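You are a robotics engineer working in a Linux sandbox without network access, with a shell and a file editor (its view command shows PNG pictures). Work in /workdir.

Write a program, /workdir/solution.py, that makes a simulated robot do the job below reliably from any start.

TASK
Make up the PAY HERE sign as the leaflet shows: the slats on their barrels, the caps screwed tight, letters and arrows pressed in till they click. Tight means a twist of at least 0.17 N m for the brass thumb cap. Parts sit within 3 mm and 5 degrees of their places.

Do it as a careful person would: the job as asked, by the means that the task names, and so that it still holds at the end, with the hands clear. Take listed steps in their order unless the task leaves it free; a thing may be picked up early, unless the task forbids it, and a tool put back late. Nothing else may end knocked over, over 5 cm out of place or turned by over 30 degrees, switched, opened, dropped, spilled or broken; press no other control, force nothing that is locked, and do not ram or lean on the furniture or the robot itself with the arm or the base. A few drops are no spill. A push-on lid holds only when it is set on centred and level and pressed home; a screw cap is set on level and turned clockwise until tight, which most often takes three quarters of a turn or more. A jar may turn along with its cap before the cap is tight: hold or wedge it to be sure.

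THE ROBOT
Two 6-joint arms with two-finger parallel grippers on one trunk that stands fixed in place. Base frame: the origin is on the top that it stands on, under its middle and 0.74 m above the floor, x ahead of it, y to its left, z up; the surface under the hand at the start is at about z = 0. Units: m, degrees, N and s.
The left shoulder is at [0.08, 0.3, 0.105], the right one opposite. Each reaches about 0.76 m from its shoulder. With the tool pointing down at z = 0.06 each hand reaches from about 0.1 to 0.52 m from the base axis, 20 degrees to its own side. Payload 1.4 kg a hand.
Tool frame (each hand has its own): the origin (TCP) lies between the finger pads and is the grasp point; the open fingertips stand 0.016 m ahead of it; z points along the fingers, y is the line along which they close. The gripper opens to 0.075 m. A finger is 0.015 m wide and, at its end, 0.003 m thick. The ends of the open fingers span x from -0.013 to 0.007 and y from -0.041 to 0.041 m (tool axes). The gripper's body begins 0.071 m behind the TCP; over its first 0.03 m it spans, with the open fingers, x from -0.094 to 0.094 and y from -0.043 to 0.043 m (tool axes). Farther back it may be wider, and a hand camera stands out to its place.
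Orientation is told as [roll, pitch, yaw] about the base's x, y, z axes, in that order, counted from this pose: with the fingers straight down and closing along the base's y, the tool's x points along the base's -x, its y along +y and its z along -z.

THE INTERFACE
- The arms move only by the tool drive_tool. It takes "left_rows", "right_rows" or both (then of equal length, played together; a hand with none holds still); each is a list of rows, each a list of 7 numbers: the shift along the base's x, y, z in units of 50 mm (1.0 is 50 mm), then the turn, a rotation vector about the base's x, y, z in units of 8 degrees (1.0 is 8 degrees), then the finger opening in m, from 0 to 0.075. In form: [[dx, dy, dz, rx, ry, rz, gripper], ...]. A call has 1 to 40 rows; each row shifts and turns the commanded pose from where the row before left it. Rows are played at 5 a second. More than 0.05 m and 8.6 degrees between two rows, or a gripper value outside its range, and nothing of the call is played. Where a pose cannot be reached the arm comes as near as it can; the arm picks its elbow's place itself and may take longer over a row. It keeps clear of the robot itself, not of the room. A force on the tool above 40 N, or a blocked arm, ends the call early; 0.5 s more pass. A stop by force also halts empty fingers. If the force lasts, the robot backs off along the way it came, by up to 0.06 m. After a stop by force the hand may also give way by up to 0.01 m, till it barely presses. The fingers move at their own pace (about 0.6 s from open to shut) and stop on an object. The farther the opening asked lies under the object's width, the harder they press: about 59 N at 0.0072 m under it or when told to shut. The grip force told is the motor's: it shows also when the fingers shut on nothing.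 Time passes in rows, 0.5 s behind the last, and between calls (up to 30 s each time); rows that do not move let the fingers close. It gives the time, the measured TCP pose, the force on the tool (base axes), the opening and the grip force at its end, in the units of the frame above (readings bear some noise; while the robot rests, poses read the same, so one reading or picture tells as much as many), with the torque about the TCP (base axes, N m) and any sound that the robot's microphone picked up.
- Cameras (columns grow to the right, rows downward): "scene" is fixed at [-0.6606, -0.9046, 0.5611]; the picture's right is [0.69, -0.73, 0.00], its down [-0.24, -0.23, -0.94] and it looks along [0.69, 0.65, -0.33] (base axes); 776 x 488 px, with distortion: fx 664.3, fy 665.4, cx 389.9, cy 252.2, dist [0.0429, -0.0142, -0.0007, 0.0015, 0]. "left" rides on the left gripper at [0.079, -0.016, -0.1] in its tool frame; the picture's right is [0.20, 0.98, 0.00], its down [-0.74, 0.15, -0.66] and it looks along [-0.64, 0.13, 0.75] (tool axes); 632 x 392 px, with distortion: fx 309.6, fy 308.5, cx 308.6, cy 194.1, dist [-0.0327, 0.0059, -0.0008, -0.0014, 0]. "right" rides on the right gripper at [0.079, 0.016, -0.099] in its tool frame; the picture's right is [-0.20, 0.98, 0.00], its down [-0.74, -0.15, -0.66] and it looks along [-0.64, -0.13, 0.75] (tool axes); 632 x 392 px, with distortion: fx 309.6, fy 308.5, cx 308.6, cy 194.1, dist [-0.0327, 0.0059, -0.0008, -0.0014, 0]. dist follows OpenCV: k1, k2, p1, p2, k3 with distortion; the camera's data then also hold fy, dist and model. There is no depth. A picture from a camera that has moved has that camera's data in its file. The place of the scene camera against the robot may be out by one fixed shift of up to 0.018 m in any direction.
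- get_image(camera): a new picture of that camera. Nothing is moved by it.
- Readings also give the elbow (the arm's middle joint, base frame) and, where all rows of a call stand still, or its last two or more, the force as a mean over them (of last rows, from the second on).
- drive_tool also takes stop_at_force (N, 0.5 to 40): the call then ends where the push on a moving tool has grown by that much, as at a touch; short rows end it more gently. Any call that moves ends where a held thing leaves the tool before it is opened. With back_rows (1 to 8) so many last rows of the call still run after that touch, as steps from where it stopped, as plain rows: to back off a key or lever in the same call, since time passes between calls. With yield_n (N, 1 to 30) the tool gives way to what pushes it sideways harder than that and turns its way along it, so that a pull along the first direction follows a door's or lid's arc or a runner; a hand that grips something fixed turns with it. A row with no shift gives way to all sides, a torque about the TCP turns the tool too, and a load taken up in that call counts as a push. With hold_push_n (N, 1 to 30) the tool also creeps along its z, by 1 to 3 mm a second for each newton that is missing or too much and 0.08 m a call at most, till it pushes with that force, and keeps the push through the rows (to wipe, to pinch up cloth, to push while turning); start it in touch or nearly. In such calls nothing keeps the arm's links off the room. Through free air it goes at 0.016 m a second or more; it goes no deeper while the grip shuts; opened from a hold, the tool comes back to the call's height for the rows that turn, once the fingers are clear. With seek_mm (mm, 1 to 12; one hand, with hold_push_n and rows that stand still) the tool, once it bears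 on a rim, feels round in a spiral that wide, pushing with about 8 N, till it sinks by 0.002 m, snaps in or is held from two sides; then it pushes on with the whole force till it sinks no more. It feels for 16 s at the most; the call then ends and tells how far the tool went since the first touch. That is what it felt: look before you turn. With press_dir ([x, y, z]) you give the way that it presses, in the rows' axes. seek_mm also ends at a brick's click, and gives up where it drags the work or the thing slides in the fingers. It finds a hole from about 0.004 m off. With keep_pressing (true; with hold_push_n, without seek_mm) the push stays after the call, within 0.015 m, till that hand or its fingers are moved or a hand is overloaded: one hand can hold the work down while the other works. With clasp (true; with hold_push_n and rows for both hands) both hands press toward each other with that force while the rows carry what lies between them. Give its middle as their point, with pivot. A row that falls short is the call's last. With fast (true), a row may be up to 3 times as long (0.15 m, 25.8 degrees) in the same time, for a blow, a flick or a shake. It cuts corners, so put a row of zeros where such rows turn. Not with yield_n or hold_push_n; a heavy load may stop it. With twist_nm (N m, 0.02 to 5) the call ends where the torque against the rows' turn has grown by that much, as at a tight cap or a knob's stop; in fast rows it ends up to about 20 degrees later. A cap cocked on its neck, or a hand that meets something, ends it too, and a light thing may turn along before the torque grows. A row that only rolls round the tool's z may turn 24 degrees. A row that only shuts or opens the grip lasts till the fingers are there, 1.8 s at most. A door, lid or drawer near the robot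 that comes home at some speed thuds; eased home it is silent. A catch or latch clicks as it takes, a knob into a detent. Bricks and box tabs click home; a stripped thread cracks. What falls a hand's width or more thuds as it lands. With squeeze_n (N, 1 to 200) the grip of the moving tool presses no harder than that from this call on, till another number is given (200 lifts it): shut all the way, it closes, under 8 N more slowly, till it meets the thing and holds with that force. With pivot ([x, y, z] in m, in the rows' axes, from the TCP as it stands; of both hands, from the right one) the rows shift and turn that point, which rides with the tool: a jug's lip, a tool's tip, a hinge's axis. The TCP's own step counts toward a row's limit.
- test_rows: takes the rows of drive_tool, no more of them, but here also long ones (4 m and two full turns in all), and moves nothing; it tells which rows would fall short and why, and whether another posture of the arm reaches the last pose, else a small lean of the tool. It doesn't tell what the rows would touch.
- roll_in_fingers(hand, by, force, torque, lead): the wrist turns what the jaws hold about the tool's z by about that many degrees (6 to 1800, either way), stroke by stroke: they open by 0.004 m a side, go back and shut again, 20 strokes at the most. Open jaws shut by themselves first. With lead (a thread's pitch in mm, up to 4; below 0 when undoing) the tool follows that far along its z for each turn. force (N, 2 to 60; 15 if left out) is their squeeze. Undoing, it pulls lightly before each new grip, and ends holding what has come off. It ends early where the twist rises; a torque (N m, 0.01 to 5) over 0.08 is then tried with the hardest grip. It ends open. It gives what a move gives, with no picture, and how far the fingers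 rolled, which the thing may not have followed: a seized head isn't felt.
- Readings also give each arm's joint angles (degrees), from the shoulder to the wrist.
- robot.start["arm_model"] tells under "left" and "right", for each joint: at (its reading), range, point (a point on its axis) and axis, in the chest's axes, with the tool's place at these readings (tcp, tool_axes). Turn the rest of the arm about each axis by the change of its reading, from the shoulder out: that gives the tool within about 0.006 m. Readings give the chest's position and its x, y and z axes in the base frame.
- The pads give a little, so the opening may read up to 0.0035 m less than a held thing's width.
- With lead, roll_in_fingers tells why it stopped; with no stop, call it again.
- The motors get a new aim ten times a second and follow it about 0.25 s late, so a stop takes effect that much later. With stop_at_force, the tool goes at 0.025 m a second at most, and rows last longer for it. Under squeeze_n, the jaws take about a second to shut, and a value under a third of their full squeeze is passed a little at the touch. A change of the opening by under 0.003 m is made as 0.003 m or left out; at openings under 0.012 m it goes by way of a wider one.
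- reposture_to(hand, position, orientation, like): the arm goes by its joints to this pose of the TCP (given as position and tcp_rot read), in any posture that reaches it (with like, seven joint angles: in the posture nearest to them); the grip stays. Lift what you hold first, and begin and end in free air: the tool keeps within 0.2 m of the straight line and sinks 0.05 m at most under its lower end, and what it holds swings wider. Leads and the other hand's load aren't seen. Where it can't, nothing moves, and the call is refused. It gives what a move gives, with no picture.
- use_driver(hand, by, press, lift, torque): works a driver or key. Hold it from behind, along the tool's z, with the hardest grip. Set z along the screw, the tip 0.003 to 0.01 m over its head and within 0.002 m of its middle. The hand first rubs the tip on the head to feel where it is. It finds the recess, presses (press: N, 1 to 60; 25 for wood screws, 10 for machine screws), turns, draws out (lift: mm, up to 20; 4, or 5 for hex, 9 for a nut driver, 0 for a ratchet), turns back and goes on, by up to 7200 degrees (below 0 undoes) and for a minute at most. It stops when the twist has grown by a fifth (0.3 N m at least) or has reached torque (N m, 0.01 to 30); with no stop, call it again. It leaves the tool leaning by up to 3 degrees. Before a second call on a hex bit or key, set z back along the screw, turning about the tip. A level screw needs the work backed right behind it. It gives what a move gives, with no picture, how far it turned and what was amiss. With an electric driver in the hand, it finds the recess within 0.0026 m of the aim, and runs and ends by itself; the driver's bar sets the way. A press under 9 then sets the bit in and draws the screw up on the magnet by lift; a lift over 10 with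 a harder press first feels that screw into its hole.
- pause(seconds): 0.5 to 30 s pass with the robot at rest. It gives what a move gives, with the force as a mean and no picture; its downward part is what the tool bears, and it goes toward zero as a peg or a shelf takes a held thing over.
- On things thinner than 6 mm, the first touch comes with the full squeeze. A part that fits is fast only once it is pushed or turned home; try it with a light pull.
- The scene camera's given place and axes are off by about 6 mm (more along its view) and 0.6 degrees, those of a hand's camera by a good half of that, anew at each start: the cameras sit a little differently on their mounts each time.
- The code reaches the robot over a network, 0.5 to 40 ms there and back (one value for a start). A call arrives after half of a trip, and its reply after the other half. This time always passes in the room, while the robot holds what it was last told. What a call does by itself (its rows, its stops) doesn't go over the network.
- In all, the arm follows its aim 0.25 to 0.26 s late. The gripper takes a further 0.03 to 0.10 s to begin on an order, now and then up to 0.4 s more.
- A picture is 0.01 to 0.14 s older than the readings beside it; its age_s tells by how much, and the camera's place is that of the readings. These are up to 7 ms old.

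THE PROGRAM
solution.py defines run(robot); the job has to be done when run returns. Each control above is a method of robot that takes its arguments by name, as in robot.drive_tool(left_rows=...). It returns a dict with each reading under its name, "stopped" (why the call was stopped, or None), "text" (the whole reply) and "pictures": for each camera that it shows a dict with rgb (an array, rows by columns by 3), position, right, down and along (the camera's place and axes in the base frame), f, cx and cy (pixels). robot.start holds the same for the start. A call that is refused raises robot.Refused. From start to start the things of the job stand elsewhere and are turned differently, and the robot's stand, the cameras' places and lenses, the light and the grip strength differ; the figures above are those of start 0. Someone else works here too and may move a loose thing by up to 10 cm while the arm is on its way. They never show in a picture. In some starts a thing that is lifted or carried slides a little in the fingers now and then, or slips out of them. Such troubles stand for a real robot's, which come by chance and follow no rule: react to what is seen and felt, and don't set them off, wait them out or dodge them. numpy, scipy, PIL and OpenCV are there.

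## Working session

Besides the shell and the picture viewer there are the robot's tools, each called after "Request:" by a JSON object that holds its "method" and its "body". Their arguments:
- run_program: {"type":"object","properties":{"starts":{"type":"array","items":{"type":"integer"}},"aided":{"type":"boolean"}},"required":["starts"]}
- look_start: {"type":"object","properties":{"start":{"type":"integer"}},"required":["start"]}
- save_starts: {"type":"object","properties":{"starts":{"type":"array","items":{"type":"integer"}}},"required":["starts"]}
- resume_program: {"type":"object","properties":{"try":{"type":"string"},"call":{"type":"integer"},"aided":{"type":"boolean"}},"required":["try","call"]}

Start 0 reads:
t: 0.0
left_position: [0.3963, 0.2969, 0.1161]
left_tcp_rot: [-0.2, 1.5, 0.0]
left_ft_force: [0.2, -1.3, 0.7]
left_moment: [0.0, -0.02, -0.01]
left_width: 0.075
left_grasp_force: 0.0
left_joint angles: [0.4, 25.8, 0.0, 75.1, 80.6, 89.8, 0.4]
left_elbow: [0.195, 0.2989, 0.3431]
right_position: [0.3962, -0.2966, 0.1231]
right_tcp_rot: [0.2, 2.0, 0.0]
right_ft_force: [0.5, -0.4, -0.6]
right_moment: [0.03, 0.01, -0.01]
right_width: 0.075
right_grasp_force: 0.0
right_joint angles: [0.4, 26.3, 0.0, 72.9, 82.8, 89.7, 0.3]
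right_elbow: [0.197, -0.299, 0.342]
chest position: [-0.0001, -0.0, 0.105]
chest axes: [[1.0, 0.0, 0.0], [0.0, 1.0, 0.0], [0.0, 0.0, 1.0]]
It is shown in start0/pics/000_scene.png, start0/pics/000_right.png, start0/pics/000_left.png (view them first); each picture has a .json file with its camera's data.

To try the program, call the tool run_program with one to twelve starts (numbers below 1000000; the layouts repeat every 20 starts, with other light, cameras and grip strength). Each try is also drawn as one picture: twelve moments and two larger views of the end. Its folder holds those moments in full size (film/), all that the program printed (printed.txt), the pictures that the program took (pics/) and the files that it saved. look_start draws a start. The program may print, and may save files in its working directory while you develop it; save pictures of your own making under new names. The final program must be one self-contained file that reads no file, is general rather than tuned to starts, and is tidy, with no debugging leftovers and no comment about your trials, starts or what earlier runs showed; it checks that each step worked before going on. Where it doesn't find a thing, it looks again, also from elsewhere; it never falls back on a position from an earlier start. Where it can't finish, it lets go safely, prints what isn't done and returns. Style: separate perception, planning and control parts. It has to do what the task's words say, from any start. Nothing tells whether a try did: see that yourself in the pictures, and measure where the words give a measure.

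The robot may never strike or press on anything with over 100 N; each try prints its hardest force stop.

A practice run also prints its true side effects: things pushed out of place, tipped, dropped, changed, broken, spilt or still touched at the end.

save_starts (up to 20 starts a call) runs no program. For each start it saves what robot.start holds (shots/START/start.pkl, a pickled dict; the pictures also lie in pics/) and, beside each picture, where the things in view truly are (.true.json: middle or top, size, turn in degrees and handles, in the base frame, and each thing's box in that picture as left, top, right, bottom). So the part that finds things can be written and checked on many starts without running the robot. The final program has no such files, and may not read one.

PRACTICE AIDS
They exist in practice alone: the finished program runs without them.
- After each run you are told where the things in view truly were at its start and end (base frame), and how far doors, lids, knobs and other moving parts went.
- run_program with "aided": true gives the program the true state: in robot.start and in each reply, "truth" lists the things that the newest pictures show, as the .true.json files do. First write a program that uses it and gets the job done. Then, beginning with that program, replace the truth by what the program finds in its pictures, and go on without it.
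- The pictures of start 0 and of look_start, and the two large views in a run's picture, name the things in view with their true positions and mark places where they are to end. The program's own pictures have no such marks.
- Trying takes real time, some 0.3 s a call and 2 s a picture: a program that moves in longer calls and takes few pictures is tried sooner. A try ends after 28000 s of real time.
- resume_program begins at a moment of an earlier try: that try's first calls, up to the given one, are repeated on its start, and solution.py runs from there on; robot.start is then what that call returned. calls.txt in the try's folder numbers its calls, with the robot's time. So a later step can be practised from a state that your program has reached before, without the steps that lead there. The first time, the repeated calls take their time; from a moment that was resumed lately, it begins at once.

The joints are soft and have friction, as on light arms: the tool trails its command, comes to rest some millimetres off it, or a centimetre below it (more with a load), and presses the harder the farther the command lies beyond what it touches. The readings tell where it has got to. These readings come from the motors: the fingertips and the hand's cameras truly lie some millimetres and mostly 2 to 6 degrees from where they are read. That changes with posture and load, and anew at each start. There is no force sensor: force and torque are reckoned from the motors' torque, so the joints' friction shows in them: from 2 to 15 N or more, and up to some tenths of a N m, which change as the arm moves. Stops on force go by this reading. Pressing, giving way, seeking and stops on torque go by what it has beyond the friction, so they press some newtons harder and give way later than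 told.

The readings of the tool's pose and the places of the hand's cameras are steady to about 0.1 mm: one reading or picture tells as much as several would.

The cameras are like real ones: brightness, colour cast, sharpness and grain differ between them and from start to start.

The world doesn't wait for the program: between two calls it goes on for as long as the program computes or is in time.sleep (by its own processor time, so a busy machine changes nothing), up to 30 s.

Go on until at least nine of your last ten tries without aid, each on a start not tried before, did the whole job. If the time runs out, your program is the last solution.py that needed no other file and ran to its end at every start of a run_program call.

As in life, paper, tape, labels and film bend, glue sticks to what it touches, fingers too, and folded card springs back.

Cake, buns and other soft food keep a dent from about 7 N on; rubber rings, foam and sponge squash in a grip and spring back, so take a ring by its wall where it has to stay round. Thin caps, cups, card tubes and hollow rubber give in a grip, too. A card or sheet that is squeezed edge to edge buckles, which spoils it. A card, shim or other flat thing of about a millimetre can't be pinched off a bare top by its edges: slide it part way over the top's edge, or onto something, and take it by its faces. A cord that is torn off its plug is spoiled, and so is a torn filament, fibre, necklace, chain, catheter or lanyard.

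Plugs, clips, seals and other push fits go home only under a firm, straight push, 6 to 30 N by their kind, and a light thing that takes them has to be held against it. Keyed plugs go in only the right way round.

```bash
cd /workdir; ls -laR . | head -60; cat start0/pics/*.json; nproc; free -g; python3 -V; python3 -c "import cv2, scipy, numpy; print(cv2.__version__, scipy.__version__, numpy.__version__)"; pip list 2>/dev/null
```

```text
.:
total 16
drwxr-xr-x  4 agent agent 4096 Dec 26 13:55 .
drwxr-xr-x 22 root  root  4096 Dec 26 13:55 ..
drwxr-xr-x  2 agent agent 4096 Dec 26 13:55 pics
drwxr-xr-x  3 agent agent 4096 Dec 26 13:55 start0

./pics:
total 8
drwxr-xr-x 2 agent agent 4096 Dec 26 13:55 .
drwxr-xr-x 4 agent agent 4096 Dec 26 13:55 ..

./start0:
total 12
drwxr-xr-x 3 agent agent 4096 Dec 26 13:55 .
drwxr-xr-x 4 agent agent 4096 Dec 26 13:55 ..
drwxr-xr-x 2 agent agent 4096 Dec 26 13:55 pics

./start0/pics:
total 1284
drwxr-xr-x 2 agent agent   4096 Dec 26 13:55 .
drwxr-xr-x 3 agent agent   4096 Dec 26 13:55 ..
-rw-r--r-- 1 agent agent    277 Jan  1  1970 000_left.json
-rw-r--r-- 1 agent agent 324047 Jan  1  1970 000_left.png
-rw-r--r-- 1 agent agent    280 Jan  1  1970 000_right.json
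-rw-r--r-- 1 agent agent 349559 Jan  1  1970 000_right.png
-rw-r--r-- 1 agent agent    278 Jan  1  1970 000_scene.json
-rw-r--r-- 1 agent agent 613661 Jan  1  1970 000_scene.png
{"position": [0.3197, 0.2817, 0.217], "right": [-0.2043, 0.9789, 0.0019], "down": [0.7564, 0.1566, 0.6351], "along": [0.6214, 0.1312, -0.7725], "f": 309.6, "cx": 308.6, "cy": 194.1, "fy": 308.5, "dist": [-0.0327, 0.0059, -0.0008, -0.0014, 0], "model": "radial", "age_s": 0.102}{"position": [0.3207, -0.2806, 0.225], "right": [0.2016, 0.9794, -0.0033], "down": [0.7622, -0.1547, 0.6285], "along": [0.6152, -0.1292, -0.7778], "f": 309.6, "cx": 308.6, "cy": 194.1, "fy": 308.5, "dist": [-0.0327, 0.0059, -0.0008, -0.0014, 0], "model": "radial", "age_s": 0.086}{"position": [-0.6606, -0.9046, 0.5611], "right": [0.6873, -0.7263, 0.0], "down": [-0.2409, -0.228, -0.9434], "along": [0.6852, 0.6484, -0.3317], "f": 664.3, "cx": 389.9, "cy": 252.2, "fy": 665.4, "dist": [0.0429, -0.0142, -0.0007, 0.0015, 0], "model": "radial", "age_s": 0.103}2
               total        used        free      shared  buff/cache   available
Mem:               3           0           3           0           0           3
Swap:              0           0           0
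Python 3.13.15
4.12.0 1.16.1 2.3.5
```

View /workdir/start0/pics/000_scene.png

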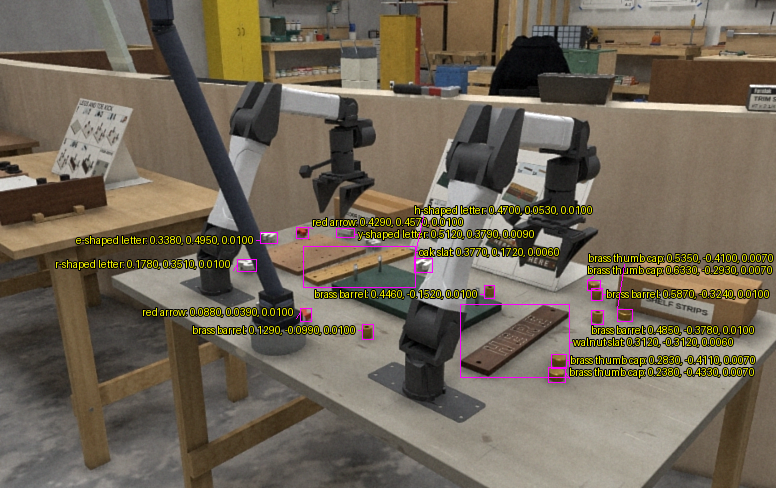

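View /workdir/start0/pics/000_left.png

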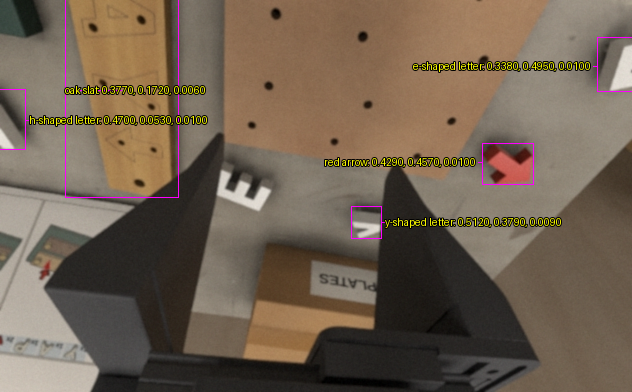

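View /workdir/start0/pics/000_right.png

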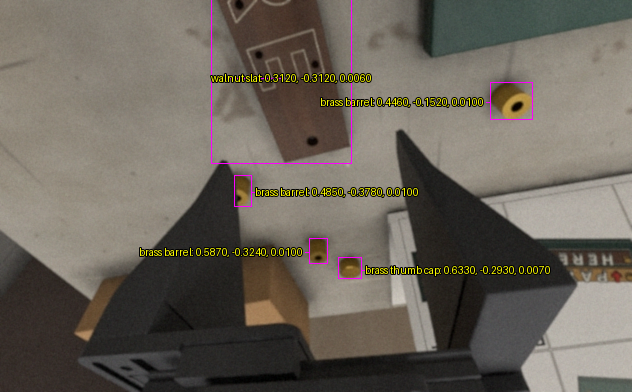

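Request:
{"method": "save_starts", "body": {"starts": [0,1,2,3,4,5,6,7,8,9,10,11,12,13,14,15,16,17,18,19]}}

```text
shots/0: start.pkl, pics/000_scene.true.json, pics/000_right.true.json, pics/000_left.true.json
shots/1: start.pkl, pics/000_scene.true.json, pics/000_right.true.json, pics/000_left.true.json
shots/2: start.pkl, pics/000_scene.true.json, pics/000_right.true.json, pics/000_left.true.json
shots/3: start.pkl, pics/000_scene.true.json, pics/000_right.true.json, pics/000_left.true.json
shots/4: start.pkl, pics/000_scene.true.json, pics/000_right.true.json, pics/000_left.true.json
shots/5: start.pkl, pics/000_scene.true.json, pics/000_right.true.json, pics/000_left.true.json
shots/6: start.pkl, pics/000_scene.true.json, pics/000_right.true.json, pics/000_left.true.json
shots/7: start.pkl, pics/000_scene.true.json, pics/000_right.true.json, pics/000_left.true.json
shots/8: start.pkl, pics/000_scene.true.json, pics/000_right.true.json, pics/000_left.true.json
shots/9: start.pkl, pics/000_scene.true.json, pics/000_right.true.json, pics/000_left.true.json
shots/10: start.pkl, pics/000_scene.true.json, pics/000_right.true.json, pics/000_left.true.json
shots/11: start.pkl, pics/000_scene.true.json, pics/000_right.true.json, pics/000_left.true.json
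shots/12: start.pkl, pics/000_scene.true.json, pics/000_right.true.json, pics/000_left.true.json
shots/13: start.pkl, pics/000_scene.true.json, pics/000_right.true.json, pics/000_left.true.json
shots/14: start.pkl, pics/000_scene.true.json, pics/000_right.true.json, pics/000_left.true.json
shots/15: start.pkl, pics/000_scene.true.json, pics/000_right.true.json, pics/000_left.true.json
shots/16: start.pkl, pics/000_scene.true.json, pics/000_right.true.json, pics/000_left.true.json
shots/17: start.pkl, pics/000_scene.true.json, pics/000_right.true.json, pics/000_left.true.json
shots/18: start.pkl, pics/000_scene.true.json, pics/000_right.true.json, pics/000_left.true.json
shots/19: start.pkl, pics/000_scene.true.json, pics/000_right.true.json, pics/000_left.true.json
```

Request:
{"method": "look_start", "body": {"start": 1}}

```text
t: 0.0
left_position: [0.3977, 0.2967, 0.1131]
left_tcp_rot: [-0.2, 1.1, -0.1]
left_ft_force: [-0.7, -0.6, -0.6]
left_moment: [0.02, -0.03, 0.0]
left_width: 0.0749
left_grasp_force: 0.0
left_joint angles: [0.4, 25.7, 0.0, 75.9, 79.5, 89.7, 0.3]
left_elbow: [0.1939, 0.2989, 0.3431]
right_position: [0.3978, -0.2964, 0.1198]
right_tcp_rot: [0.5, 1.7, 0.0]
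right_ft_force: [0.1, 1.1, -0.4]
right_moment: [0.02, -0.01, -0.02]
right_width: 0.0749
right_grasp_force: 0.1
right_joint angles: [0.4, 26.4, 0.0, 73.4, 81.9, 89.5, 0.4]
right_elbow: [0.1978, -0.2989, 0.3409]
chest position: [0.0001, 0.0001, 0.105]
chest axes: [[1.0, 0.0, 0.0], [0.0, 1.0, 0.0], [0.0, 0.0, 1.0]]
pictures: runs/002_start1/pics/000_scene.png, runs/002_start1/pics/000_right.png, runs/002_start1/pics/000_left.png
```

```bash
cd /workdir; ls shots/0 shots/0/pics; cat shots/0/pics/000_scene.true.json; echo; cat shots/0/pics/000_left.true.json; echo;  cat shots/0/pics/000_right.true.json; python3 -c "
import pickle
s=pickle.load(open('shots/0/start.pkl','rb'))
for k,v in s.items():
    if k=='pictures':
        for c,p in v.items(): print(c,{a:(b.shape if hasattr(b,'shape') else b) for a,b in p.items()})
    else: print(k,repr(v))
"
```

```text
shots/0:
pics
start.pkl

shots/0/pics:
000_left.json
000_left.png
000_left.true.json
000_right.json
000_right.png
000_right.true.json
000_scene.json
000_scene.png
000_scene.true.json
{"time_s": 0.0, "things": [{"name": "brass barrel", "centre": [0.587, -0.324, 0.01], "size": [0.02, 0.02, 0.02], "yaw": 155.0, "tilt": 0, "foot_top_z": [0.0, 0.02], "box": [591, 288, 602, 300]}, {"name": "brass barrel", "centre": [0.485, -0.378, 0.01], "size": [0.02, 0.02, 0.02], "yaw": -89.0, "tilt": 0, "foot_top_z": [0.0, 0.02], "box": [591, 310, 603, 324]}, {"name": "brass barrel", "centre": [0.129, -0.099, 0.01], "size": [0.02, 0.02, 0.02], "yaw": -27.0, "tilt": 0, "foot_top_z": [0.0, 0.02], "box": [362, 324, 373, 339]}, {"name": "brass barrel", "centre": [0.446, -0.152, 0.01], "size": [0.02, 0.02, 0.02], "yaw": -164.0, "tilt": 0, "foot_top_z": [0.0, 0.02], "box": [484, 285, 494, 298]}, {"name": "oak slat", "centre": [0.377, 0.172, 0.006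], "size": [0.3, 0.056, 0.012], "yaw": -4.0, "tilt": 0, "foot_top_z": [0.0, 0.012], "box": [303, 246, 415, 287]}, {"name": "walnut slat", "centre": [0.312, -0.312, 0.006], "size": [0.3, 0.056, 0.012], "yaw": 4.0, "tilt": 0, "foot_top_z": [0.0, 0.012], "box": [460, 304, 569, 377]}, {"name": "brass thumb cap", "centre": [0.633, -0.293, 0.007], "size": [0.025, 0.025, 0.014], "yaw": 58.0, "tilt": 0, "foot_top_z": [0.0, 0.015], "box": [587, 280, 600, 290]}, {"name": "brass thumb cap", "centre": [0.283, -0.411, 0.007], "size": [0.025, 0.025, 0.014], "yaw": 156.0, "tilt": 0, "foot_top_z": [0.0, 0.015], "box": [551, 354, 566, 368]}, {"name": "brass thumb cap", "centre": [0.238, -0.433, 0.007], "size": [0.025, 0.025, 0.014], "yaw": 83.0, "tilt": 0, "foot_top_z": [0.0, 0.015], "box": [548, 367, 565, 382]}, {"name": "brass thumb cap", "centre": [0.535, -0.41, 0.007], "size": [0.025, 0.025, 0.014], "yaw": 57.0, "tilt": 0, "foot_top_z": [0.0, 0.015], "box": [617, 309, 632, 321]}, {"name": "red arrow", "centre": [0.429, 0.457, 0.01], "size": [0.034, 0.044, 0.02], "yaw": 159.0, "tilt": 0, "foot_top_z": [0.0, 0.02], "box": [296, 227, 308, 238]}, {"name": "y-shaped letter", "centre": [0.512, 0.379, 0.009], "size": [0.037, 0.044, 0.02], "yaw": -151.0, "tilt": 16, "foot_top_z": [-0.008, 0.025], "box": [336, 228, 354, 237]}, {"name": "red arrow", "centre": [0.088, 0.039, 0.01], "size": [0.034, 0.044, 0.02], "yaw": -44.0, "tilt": 0, "foot_top_z": [0.0, 0.02], "box": [300, 308, 311, 321]}, {"name": "h-shaped letter", "centre": [0.47, 0.053, 0.01], "size": [0.032, 0.044, 0.02], "yaw": -80.0, "tilt": 0, "foot_top_z": [0.0, 0.02], "box": [414, 258, 432, 272]}, {"name": "e-shaped letter", "centre": [0.338, 0.495, 0.01], "size": [0.028, 0.044, 0.02], "yaw": -153.0, "tilt": 0, "foot_top_z": [0.0, 0.02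], "box": [260, 232, 277, 243]}, {"name": "r-shaped letter", "centre": [0.178, 0.351, 0.01], "size": [0.033, 0.044, 0.02], "yaw": 178.0, "tilt": 0, "foot_top_z": [0.0, 0.02], "box": [237, 259, 256, 271]}]}
{"time_s": 0.0, "things": [{"name": "brass barrel", "centre": [0.587, -0.324, 0.01], "size": [0.02, 0.02, 0.02], "yaw": 155.0, "tilt": 0, "foot_top_z": [0.0, 0.02]}, {"name": "brass barrel", "centre": [0.485, -0.378, 0.01], "size": [0.02, 0.02, 0.02], "yaw": -89.0, "tilt": 0, "foot_top_z": [0.0, 0.02]}, {"name": "brass barrel", "centre": [0.129, -0.099, 0.01], "size": [0.02, 0.02, 0.02], "yaw": -27.0, "tilt": 0, "foot_top_z": [0.0, 0.02]}, {"name": "brass barrel", "centre": [0.446, -0.152, 0.01], "size": [0.02, 0.02, 0.02], "yaw": -164.0, "tilt": 0, "foot_top_z": [0.0, 0.02]}, {"name": "oak slat", "centre": [0.377, 0.172, 0.006], "size": [0.3, 0.056, 0.012], "yaw": -4.0, "tilt": 0, "foot_top_z": [0.0, 0.012], "box": [65, -11, 178, 197]}, {"name": "walnut slat", "centre": [0.312, -0.312, 0.006], "size": [0.3, 0.056, 0.012], "yaw": 4.0, "tilt": 0, "foot_top_z": [0.0, 0.012]}, {"name": "brass thumb cap", "centre": [0.633, -0.293, 0.007], "size": [0.025, 0.025, 0.014], "yaw": 58.0, "tilt": 0, "foot_top_z": [0.0, 0.015]}, {"name": "brass thumb cap", "centre": [0.283, -0.411, 0.007], "size": [0.025, 0.025, 0.014], "yaw": 156.0, "tilt": 0, "foot_top_z": [0.0, 0.015]}, {"name": "brass thumb cap", "centre": [0.238, -0.433, 0.007], "size": [0.025, 0.025, 0.014], "yaw": 83.0, "tilt": 0, "foot_top_z": [0.0, 0.015]}, {"name": "brass thumb cap", "centre": [0.535, -0.41, 0.007], "size": [0.025, 0.025, 0.014], "yaw": 57.0, "tilt": 0, "foot_top_z": [0.0, 0.015]}, {"name": "red arrow", "centre": [0.429, 0.457, 0.01], "size": [0.034, 0.044, 0.02], "yaw": 159.0, "tilt": 0, "foot_top_z": [0.0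, 0.02], "box": [482, 143, 533, 184]}, {"name": "y-shaped letter", "centre": [0.512, 0.379, 0.009], "size": [0.037, 0.044, 0.02], "yaw": -151.0, "tilt": 16, "foot_top_z": [-0.008, 0.025], "box": [351, 206, 381, 238]}, {"name": "red arrow", "centre": [0.088, 0.039, 0.01], "size": [0.034, 0.044, 0.02], "yaw": -44.0, "tilt": 0, "foot_top_z": [0.0, 0.02]}, {"name": "h-shaped letter", "centre": [0.47, 0.053, 0.01], "size": [0.032, 0.044, 0.02], "yaw": -80.0, "tilt": 0, "foot_top_z": [0.0, 0.02], "box": [-22, 89, 25, 149]}, {"name": "e-shaped letter", "centre": [0.338, 0.495, 0.01], "size": [0.028, 0.044, 0.02], "yaw": -153.0, "tilt": 0, "foot_top_z": [0.0, 0.02], "box": [597, 37, 635, 91]}, {"name": "r-shaped letter", "centre": [0.178, 0.351, 0.01], "size": [0.033, 0.044, 0.02], "yaw": 178.0, "tilt": 0, "foot_top_z": [0.0, 0.02]}]}
{"time_s": 0.0, "things": [{"name": "brass barrel", "centre": [0.587, -0.324, 0.01], "size": [0.02, 0.02, 0.02], "yaw": 155.0, "tilt": 0, "foot_top_z": [0.0, 0.02], "box": [309, 238, 327, 263]}, {"name": "brass barrel", "centre": [0.485, -0.378, 0.01], "size": [0.02, 0.02, 0.02], "yaw": -89.0, "tilt": 0, "foot_top_z": [0.0, 0.02], "box": [234, 175, 251, 206]}, {"name": "brass barrel", "centre": [0.129, -0.099, 0.01], "size": [0.02, 0.02, 0.02], "yaw": -27.0, "tilt": 0, "foot_top_z": [0.0, 0.02]}, {"name": "brass barrel", "centre": [0.446, -0.152, 0.01], "size": [0.02, 0.02, 0.02], "yaw": -164.0, "tilt": 0, "foot_top_z": [0.0, 0.02], "box": [490, 82, 532, 119]}, {"name": "oak slat", "centre": [0.377, 0.172, 0.006], "size": [0.3, 0.056, 0.012], "yaw": -4.0, "tilt": 0, "foot_top_z": [0.0, 0.012]}, {"name": "walnut slat", "centre": [0.312, -0.312, 0.006], "size": [0.3, 0.056, 0.012], "yaw": 4.0, "tilt": 0, "foot_top_z": [0.0, 0.012], "box": [211, -12,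 351, 163]}, {"name": "brass thumb cap", "centre": [0.633, -0.293, 0.007], "size": [0.025, 0.025, 0.014], "yaw": 58.0, "tilt": 0, "foot_top_z": [0.0, 0.015], "box": [338, 257, 361, 278]}, {"name": "brass thumb cap", "centre": [0.283, -0.411, 0.007], "size": [0.025, 0.025, 0.014], "yaw": 156.0, "tilt": 0, "foot_top_z": [0.0, 0.015]}, {"name": "brass thumb cap", "centre": [0.238, -0.433, 0.007], "size": [0.025, 0.025, 0.014], "yaw": 83.0, "tilt": 0, "foot_top_z": [0.0, 0.015]}, {"name": "brass thumb cap", "centre": [0.535, -0.41, 0.007], "size": [0.025, 0.025, 0.014], "yaw": 57.0, "tilt": 0, "foot_top_z": [0.0, 0.015]}, {"name": "red arrow", "centre": [0.429, 0.457, 0.01], "size": [0.034, 0.044, 0.02], "yaw": 159.0, "tilt": 0, "foot_top_z": [0.0, 0.02]}, {"name": "y-shaped letter", "centre": [0.512, 0.379, 0.009], "size": [0.037, 0.044, 0.02], "yaw": -151.0, "tilt": 16, "foot_top_z": [-0.008, 0.025]}, {"name": "red arrow", "centre": [0.088, 0.039, 0.01], "size": [0.034, 0.044, 0.02], "yaw": -44.0, "tilt": 0, "foot_top_z": [0.0, 0.02]}, {"name": "h-shaped letter", "centre": [0.47, 0.053, 0.01], "size": [0.032, 0.044, 0.02], "yaw": -80.0, "tilt": 0, "foot_top_z": [0.0, 0.02]}, {"name": "e-shaped letter", "centre": [0.338, 0.495, 0.01], "size": [0.028, 0.044, 0.02], "yaw": -153.0, "tilt": 0, "foot_top_z": [0.0, 0.02]}, {"name": "r-shaped letter", "centre": [0.178, 0.351, 0.01], "size": [0.033, 0.044, 0.02], "yaw": 178.0, "tilt": 0, "foot_top_z": [0.0, 0.02]}]}stopped None
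text 't: 0.0\nleft_position: [0.3963, 0.2969, 0.1161]\nleft_tcp_rot: [-0.2, 1.5, 0.0]\nleft_ft_force: [0.2, -1.3, 0.7]\nleft_moment: [0.0, -0.02, -0.01]\nleft_width: 0.075\nleft_grasp_force: 0.0\nleft_joint angles: [0.4, 25.8, 0.0, 75.1, 80.6, 89.8, 0.4]\nleft_elbow: [0.195, 0.2989, 0.3431]\nright_position: [0.3962, -0.2966, 0.1231]\nright_tcp_rot: [0.2, 2.0, 0.0]\nright_ft_force: [0.5, -0.4, -0.6]\nright_moment: [0.03, 0.01, -0.01]\nright_width: 0.075\nright_grasp_force: 0.0\nright_joint angles: [0.4, 26.3, 0.0, 72.9, 82.8, 89.7, 0.3]\nright_elbow: [0.197, -0.299, 0.342]\nchest position: [-0.0001, -0.0, 0.105]\nchest axes: [[1.0, 0.0, 0.0], [0.0, 1.0, 0.0], [0.0, 0.0, 1.0]]'
t 0.0
left_position [0.3963, 0.2969, 0.1161]
left_tcp_rot [-0.2, 1.5, 0.0]
left_ft_force [0.2, -1.3, 0.7]
left_moment [0.0, -0.02, -0.01]
left_width 0.075
left_grasp_force 0.0
left_joint angles [0.4, 25.8, 0.0, 75.1, 80.6, 89.8, 0.4]
left_elbow [0.195, 0.2989, 0.3431]
right_position [0.3962, -0.2966, 0.1231]
right_tcp_rot [0.2, 2.0, 0.0]
right_ft_force [0.5, -0.4, -0.6]
right_moment [0.03, 0.01, -0.01]
right_width 0.075
right_grasp_force 0.0
right_joint angles [0.4, 26.3, 0.0, 72.9, 82.8, 89.7, 0.3]
right_elbow [0.197, -0.299, 0.342]
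chest position [-0.0001, -0.0, 0.105]
chest axes [[1.0, 0.0, 0.0], [0.0, 1.0, 0.0], [0.0, 0.0, 1.0]]
scene {'position': (3,), 'right': (3,), 'down': (3,), 'along': (3,), 'f': 664.3, 'cx': 389.9, 'cy': 252.2, 'fy': 665.4, 'dist': (5,), 'model': 'radial', 'age_s': 0.103, 'rgb': (488, 776, 3)}
right {'position': (3,), 'right': (3,), 'down': (3,), 'along': (3,), 'f': 309.6, 'cx': 308.6, 'cy': 194.1, 'fy': 308.5, 'dist': (5,), 'model': 'radial', 'age_s': 0.086, 'rgb': (392, 632, 3)}
left {'position': (3,), 'right': (3,), 'down': (3,), 'along': (3,), 'f': 309.6, 'cx': 308.6, 'cy': 194.1, 'fy': 308.5, 'dist': (5,), 'model': 'radial', 'age_s': 0.102, 'rgb': (392, 632, 3)}
arm_model {'left': {'at': [0.36, 25.81, 0.0, 75.15, 80.58, 89.75, 0.37], 'range': [[-148.0, 173.0], [-88.0, 118.0], [0.0, 0.0], [2.0, 175.0], [-88.0, 88.0], [2.0, 178.0], [-118.0, 118.0]], 'point': [[0.06, 0.3, -0.0409], [0.08, 0.2999, 0.0], [0.08, 0.2999, 0.0], [0.1949, 0.2991, 0.2377], [0.4469, 0.2976, 0.2501], [0.4844, 0.2974, 0.175], [0.4439, 0.2975, 0.1408]], 'axis': [[0.0, 0.0, -1.0], [0.0062, 1.0, 0.0], [0.0, 0.0, 0.0], [0.0062, 1.0, 0.0], [0.0062, 1.0, 0.0], [0.9996, -0.0062, -0.0268], [0.0268, 0.0041, 0.9996]], 'slides': [False, False, False, False, False, False, False], 'tcp': [0.3964, 0.2969, 0.011], 'tool_axes': [[-0.9996, -0.0002, 0.0268], [-0.0004, 1.0, -0.0041], [-0.0268, -0.0041, -0.9996]]}, 'right': {'at': [0.36, 26.33, 0.0, 72.85, 82.84, 89.75, 0.35], 'range': [[-148.0, 173.0], [-88.0, 118.0], [0.0, 0.0], [2.0, 175.0], [-88.0, 88.0], [2.0, 178.0], [-118.0, 118.0]], 'point': [[0.06, -0.3, -0.0409], [0.08, -0.2999, 0.0], [0.08, -0.2999, 0.0], [0.1971, -0.2991, 0.2366], [0.4485, -0.2976, 0.2568], [0.4854, -0.2974, 0.1814], [0.4447, -0.2975, 0.1476]], 'axis': [[0.0, 0.0, 1.0], [-0.0062, 1.0, 0.0],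 [0.0, 0.0, 0.0], [-0.0062, 1.0, 0.0], [-0.0062, 1.0, 0.0], [-0.9994, -0.0062, 0.0352], [-0.0353, 0.0042, -0.9994]], 'slides': [False, False, False, False, False, False, False], 'tcp': [0.3961, -0.2969, 0.0182], 'tool_axes': [[-0.9994, -0.0002, 0.0353], [0.0, 1.0, 0.0042], [-0.0353, 0.0042, -0.9994]]}}
```

View /workdir/runs/002_start1/pics/000_scene.png

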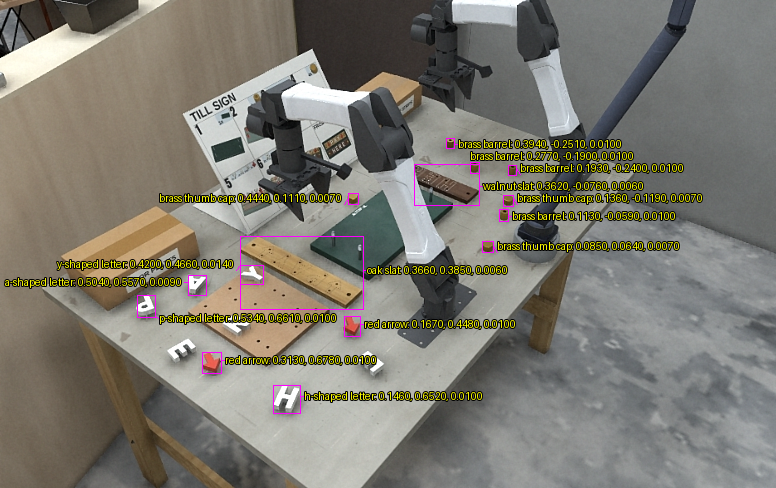

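```bash
cd /workdir; mkdir -p tmp; cat > tools_montage.py <<'E'
import sys, cv2, numpy as np
def montage(files, cols, out, scale=1.0, labels=None):
    ims=[cv2.imread(f) if isinstance(f,str) else f for f in files]
    h=max(i.shape[0] for i in ims); w=max(i.shape[1] for i in ims)
    rows=(len(ims)+cols-1)//cols
    M=np.zeros((rows*h,cols*w,3),np.uint8)
    for k,i in enumerate(ims):
        i=i.copy()
        if labels: cv2.putText(i,str(labels[k]),(5,20),0,0.6,(0,255,255),2)
        M[k//cols*h:k//cols*h+i.shape[0],k%cols*w:k%cols*w+i.shape[1]]=i
    if scale!=1: M=cv2.resize(M,None,fx=scale,fy=scale,interpolation=cv2.INTER_AREA if scale<1 else cv2.INTER_CUBIC)
    cv2.imwrite(out,M)
E
python3 -c "
from tools_montage import *
for k in range(5):
    montage([f'shots/{i}/pics/000_scene.png' for i in range(4*k,4*k+4)],2,f'tmp/sc{k}.png',labels=list(range(4*k,4*k+4)))
import pickle
for i in range(20):
    s=pickle.load(open(f'shots/{i}/start.pkl','rb'))
    p=s['pictures']['scene']; print(i,p['position'],p['along'],p['f'],p['rgb'].shape,s['pictures']['left']['f'],s['pictures']['left']['rgb'].shape,s['left_position'],s['right_position'],s['arm_model']['left']['point'][0])
"
```

```text
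0 [-0.6606 -0.9046  0.5611] [ 0.6852  0.6484 -0.3317] 664.3 (488, 776, 3) 309.6 (392, 632, 3) [0.3963, 0.2969, 0.1161] [0.3962, -0.2966, 0.1231] [0.06, 0.3, -0.0409]
1 [-0.4279  1.1127  0.9702] [ 0.4617 -0.6051 -0.6486] 664.3 (488, 776, 3) 309.6 (392, 632, 3) [0.3977, 0.2967, 0.1131] [0.3978, -0.2964, 0.1198] [0.06, 0.3, -0.0409]
2 [-0.1388  0.094   1.1361] [ 0.3621  0.154  -0.9193] 586.8 (488, 776, 3) 309.6 (392, 632, 3) [0.1592, 0.541, 0.1243] [0.3983, -0.2971, 0.1268] [0.06, 0.3, -0.0409]
3 [-0.157  -0.2092  1.1837] [ 0.2651 -0.0087 -0.9642] 576.0 (488, 776, 3) 309.6 (392, 632, 3) [0.3975, 0.2973, 0.1149] [0.3979, -0.2973, 0.1217] [0.06, 0.3, -0.0409]
4 [-0.3823 -0.5581  0.5133] [ 0.622   0.665  -0.4134] 535.2 (488, 776, 3) 309.6 (392, 632, 3) [0.3976, 0.2968, 0.1016] [0.3977, -0.2966, 0.1217] [0.06, 0.3, -0.0409]
5 [ 0.1046 -0.5304  0.7747] [ 0.237   0.6628 -0.7103] 504.7 (488, 776, 3) 309.6 (392, 632, 3) [0.1867, 0.6276, 0.1125] [0.3985, -0.297, 0.1204] [0.06, 0.3, -0.0409]
6 [-0.1322 -1.2664  0.5301] [ 0.3009  0.8839 -0.3581] 664.3 (488, 776, 3) 309.6 (392, 632, 3) [0.3977, 0.2969, 0.1148] [0.3969, -0.2968, 0.122] [0.06, 0.3, -0.0409]
7 [-0.3847  0.914   0.4838] [ 0.6475 -0.6513 -0.3956] 664.3 (488, 776, 3) 309.6 (392, 632, 3) [0.397, 0.297, 0.106] [0.3982, -0.297, 0.1227] [0.06, 0.3, -0.0409]
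8 [-0.2073  0.7823  0.3491] [ 0.5862 -0.7624 -0.2741] 642.2 (488, 776, 3) 309.6 (392, 632, 3) [0.3953, 0.297, 0.1216] [0.399, -0.2966, 0.1263] [0.06, 0.3, -0.0409]
9 [-0.3549  1.3927  0.7044] [ 0.4432 -0.7713 -0.4567] 664.3 (488, 776, 3) 309.6 (392, 632, 3) [0.3971, 0.297, 0.1152] [0.398, -0.2969, 0.122] [0.06, 0.3, -0.0409]
10 [-0.1935 -0.8491  0.4181] [ 0.4865  0.7849 -0.3837] 638.5 (488, 776, 3) 309.6 (392, 632, 3) [0.399, 0.2972, 0.1129] [0.3975, -0.2969, 0.1208] [0.06, 0.3, -0.0409]
11 [-0.5022  1.2647  0.4844] [ 0.6068 -0.7369 -0.298 ] 664.3 (488, 776, 3) 309.6 (392, 632, 3) [0.1942, 0.6253, 0.1138] [0.3979, -0.2972, 0.1187] [0.06, 0.3, -0.0409]
12 [-0.3507 -0.5614  0.5826] [ 0.6069  0.6422 -0.4683] 664.3 (488, 776, 3) 309.6 (392, 632, 3) [0.1868, 0.6277, 0.1134] [0.3972, -0.2969, 0.1211] [0.06, 0.3, -0.0409]
13 [-0.5682 -0.885   0.6957] [ 0.6424  0.6225 -0.447 ] 664.3 (488, 776, 3) 309.6 (392, 632, 3) [0.3963, 0.297, 0.1133] [0.3983, -0.2972, 0.1197] [0.06, 0.3, -0.0409]
14 [-0.2982  1.0547  0.3549] [ 0.5232 -0.7992 -0.2958] 610.9 (488, 776, 3) 309.6 (392, 632, 3) [0.3959, 0.2969, 0.1157] [0.3974, -0.2971, 0.1212] [0.06, 0.3, -0.0409]
15 [-0.8315 -1.0581  0.641 ] [ 0.6606  0.6842 -0.3088] 664.3 (488, 776, 3) 309.6 (392, 632, 3) [0.1881, 0.627, 0.1133] [0.3977, -0.2974, 0.1215] [0.06, 0.3, -0.0409]
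16 [-0.1811 -1.2131  0.4832] [ 0.4022  0.8629 -0.306 ] 664.3 (488, 776, 3) 309.6 (392, 632, 3) [0.3956, 0.2971, 0.1214] [0.3979, -0.297, 0.1275] [0.06, 0.3, -0.0409]
17 [-0.3023  0.9277  0.4392] [ 0.6531 -0.6662 -0.36  ] 664.3 (488, 776, 3) 309.6 (392, 632, 3) [0.2051, 0.6224, 0.1154] [0.3976, -0.2967, 0.1199] [0.06, 0.3, -0.0409]
18 [-0.3351 -0.5374  0.3754] [ 0.7388  0.6112 -0.2841] 664.3 (488, 776, 3) 309.6 (392, 632, 3) [0.188, 0.627, 0.1097] [0.3979, -0.2971, 0.1189] [0.06, 0.3, -0.0409]
19 [-0.0909 -0.9097  0.3682] [ 0.3843  0.8542 -0.3502] 651.1 (488, 776, 3) 309.6 (392, 632, 3) [0.3949, 0.2969, 0.1139] [0.3986, -0.2973, 0.1199] [0.06, 0.3, -0.0409]
```

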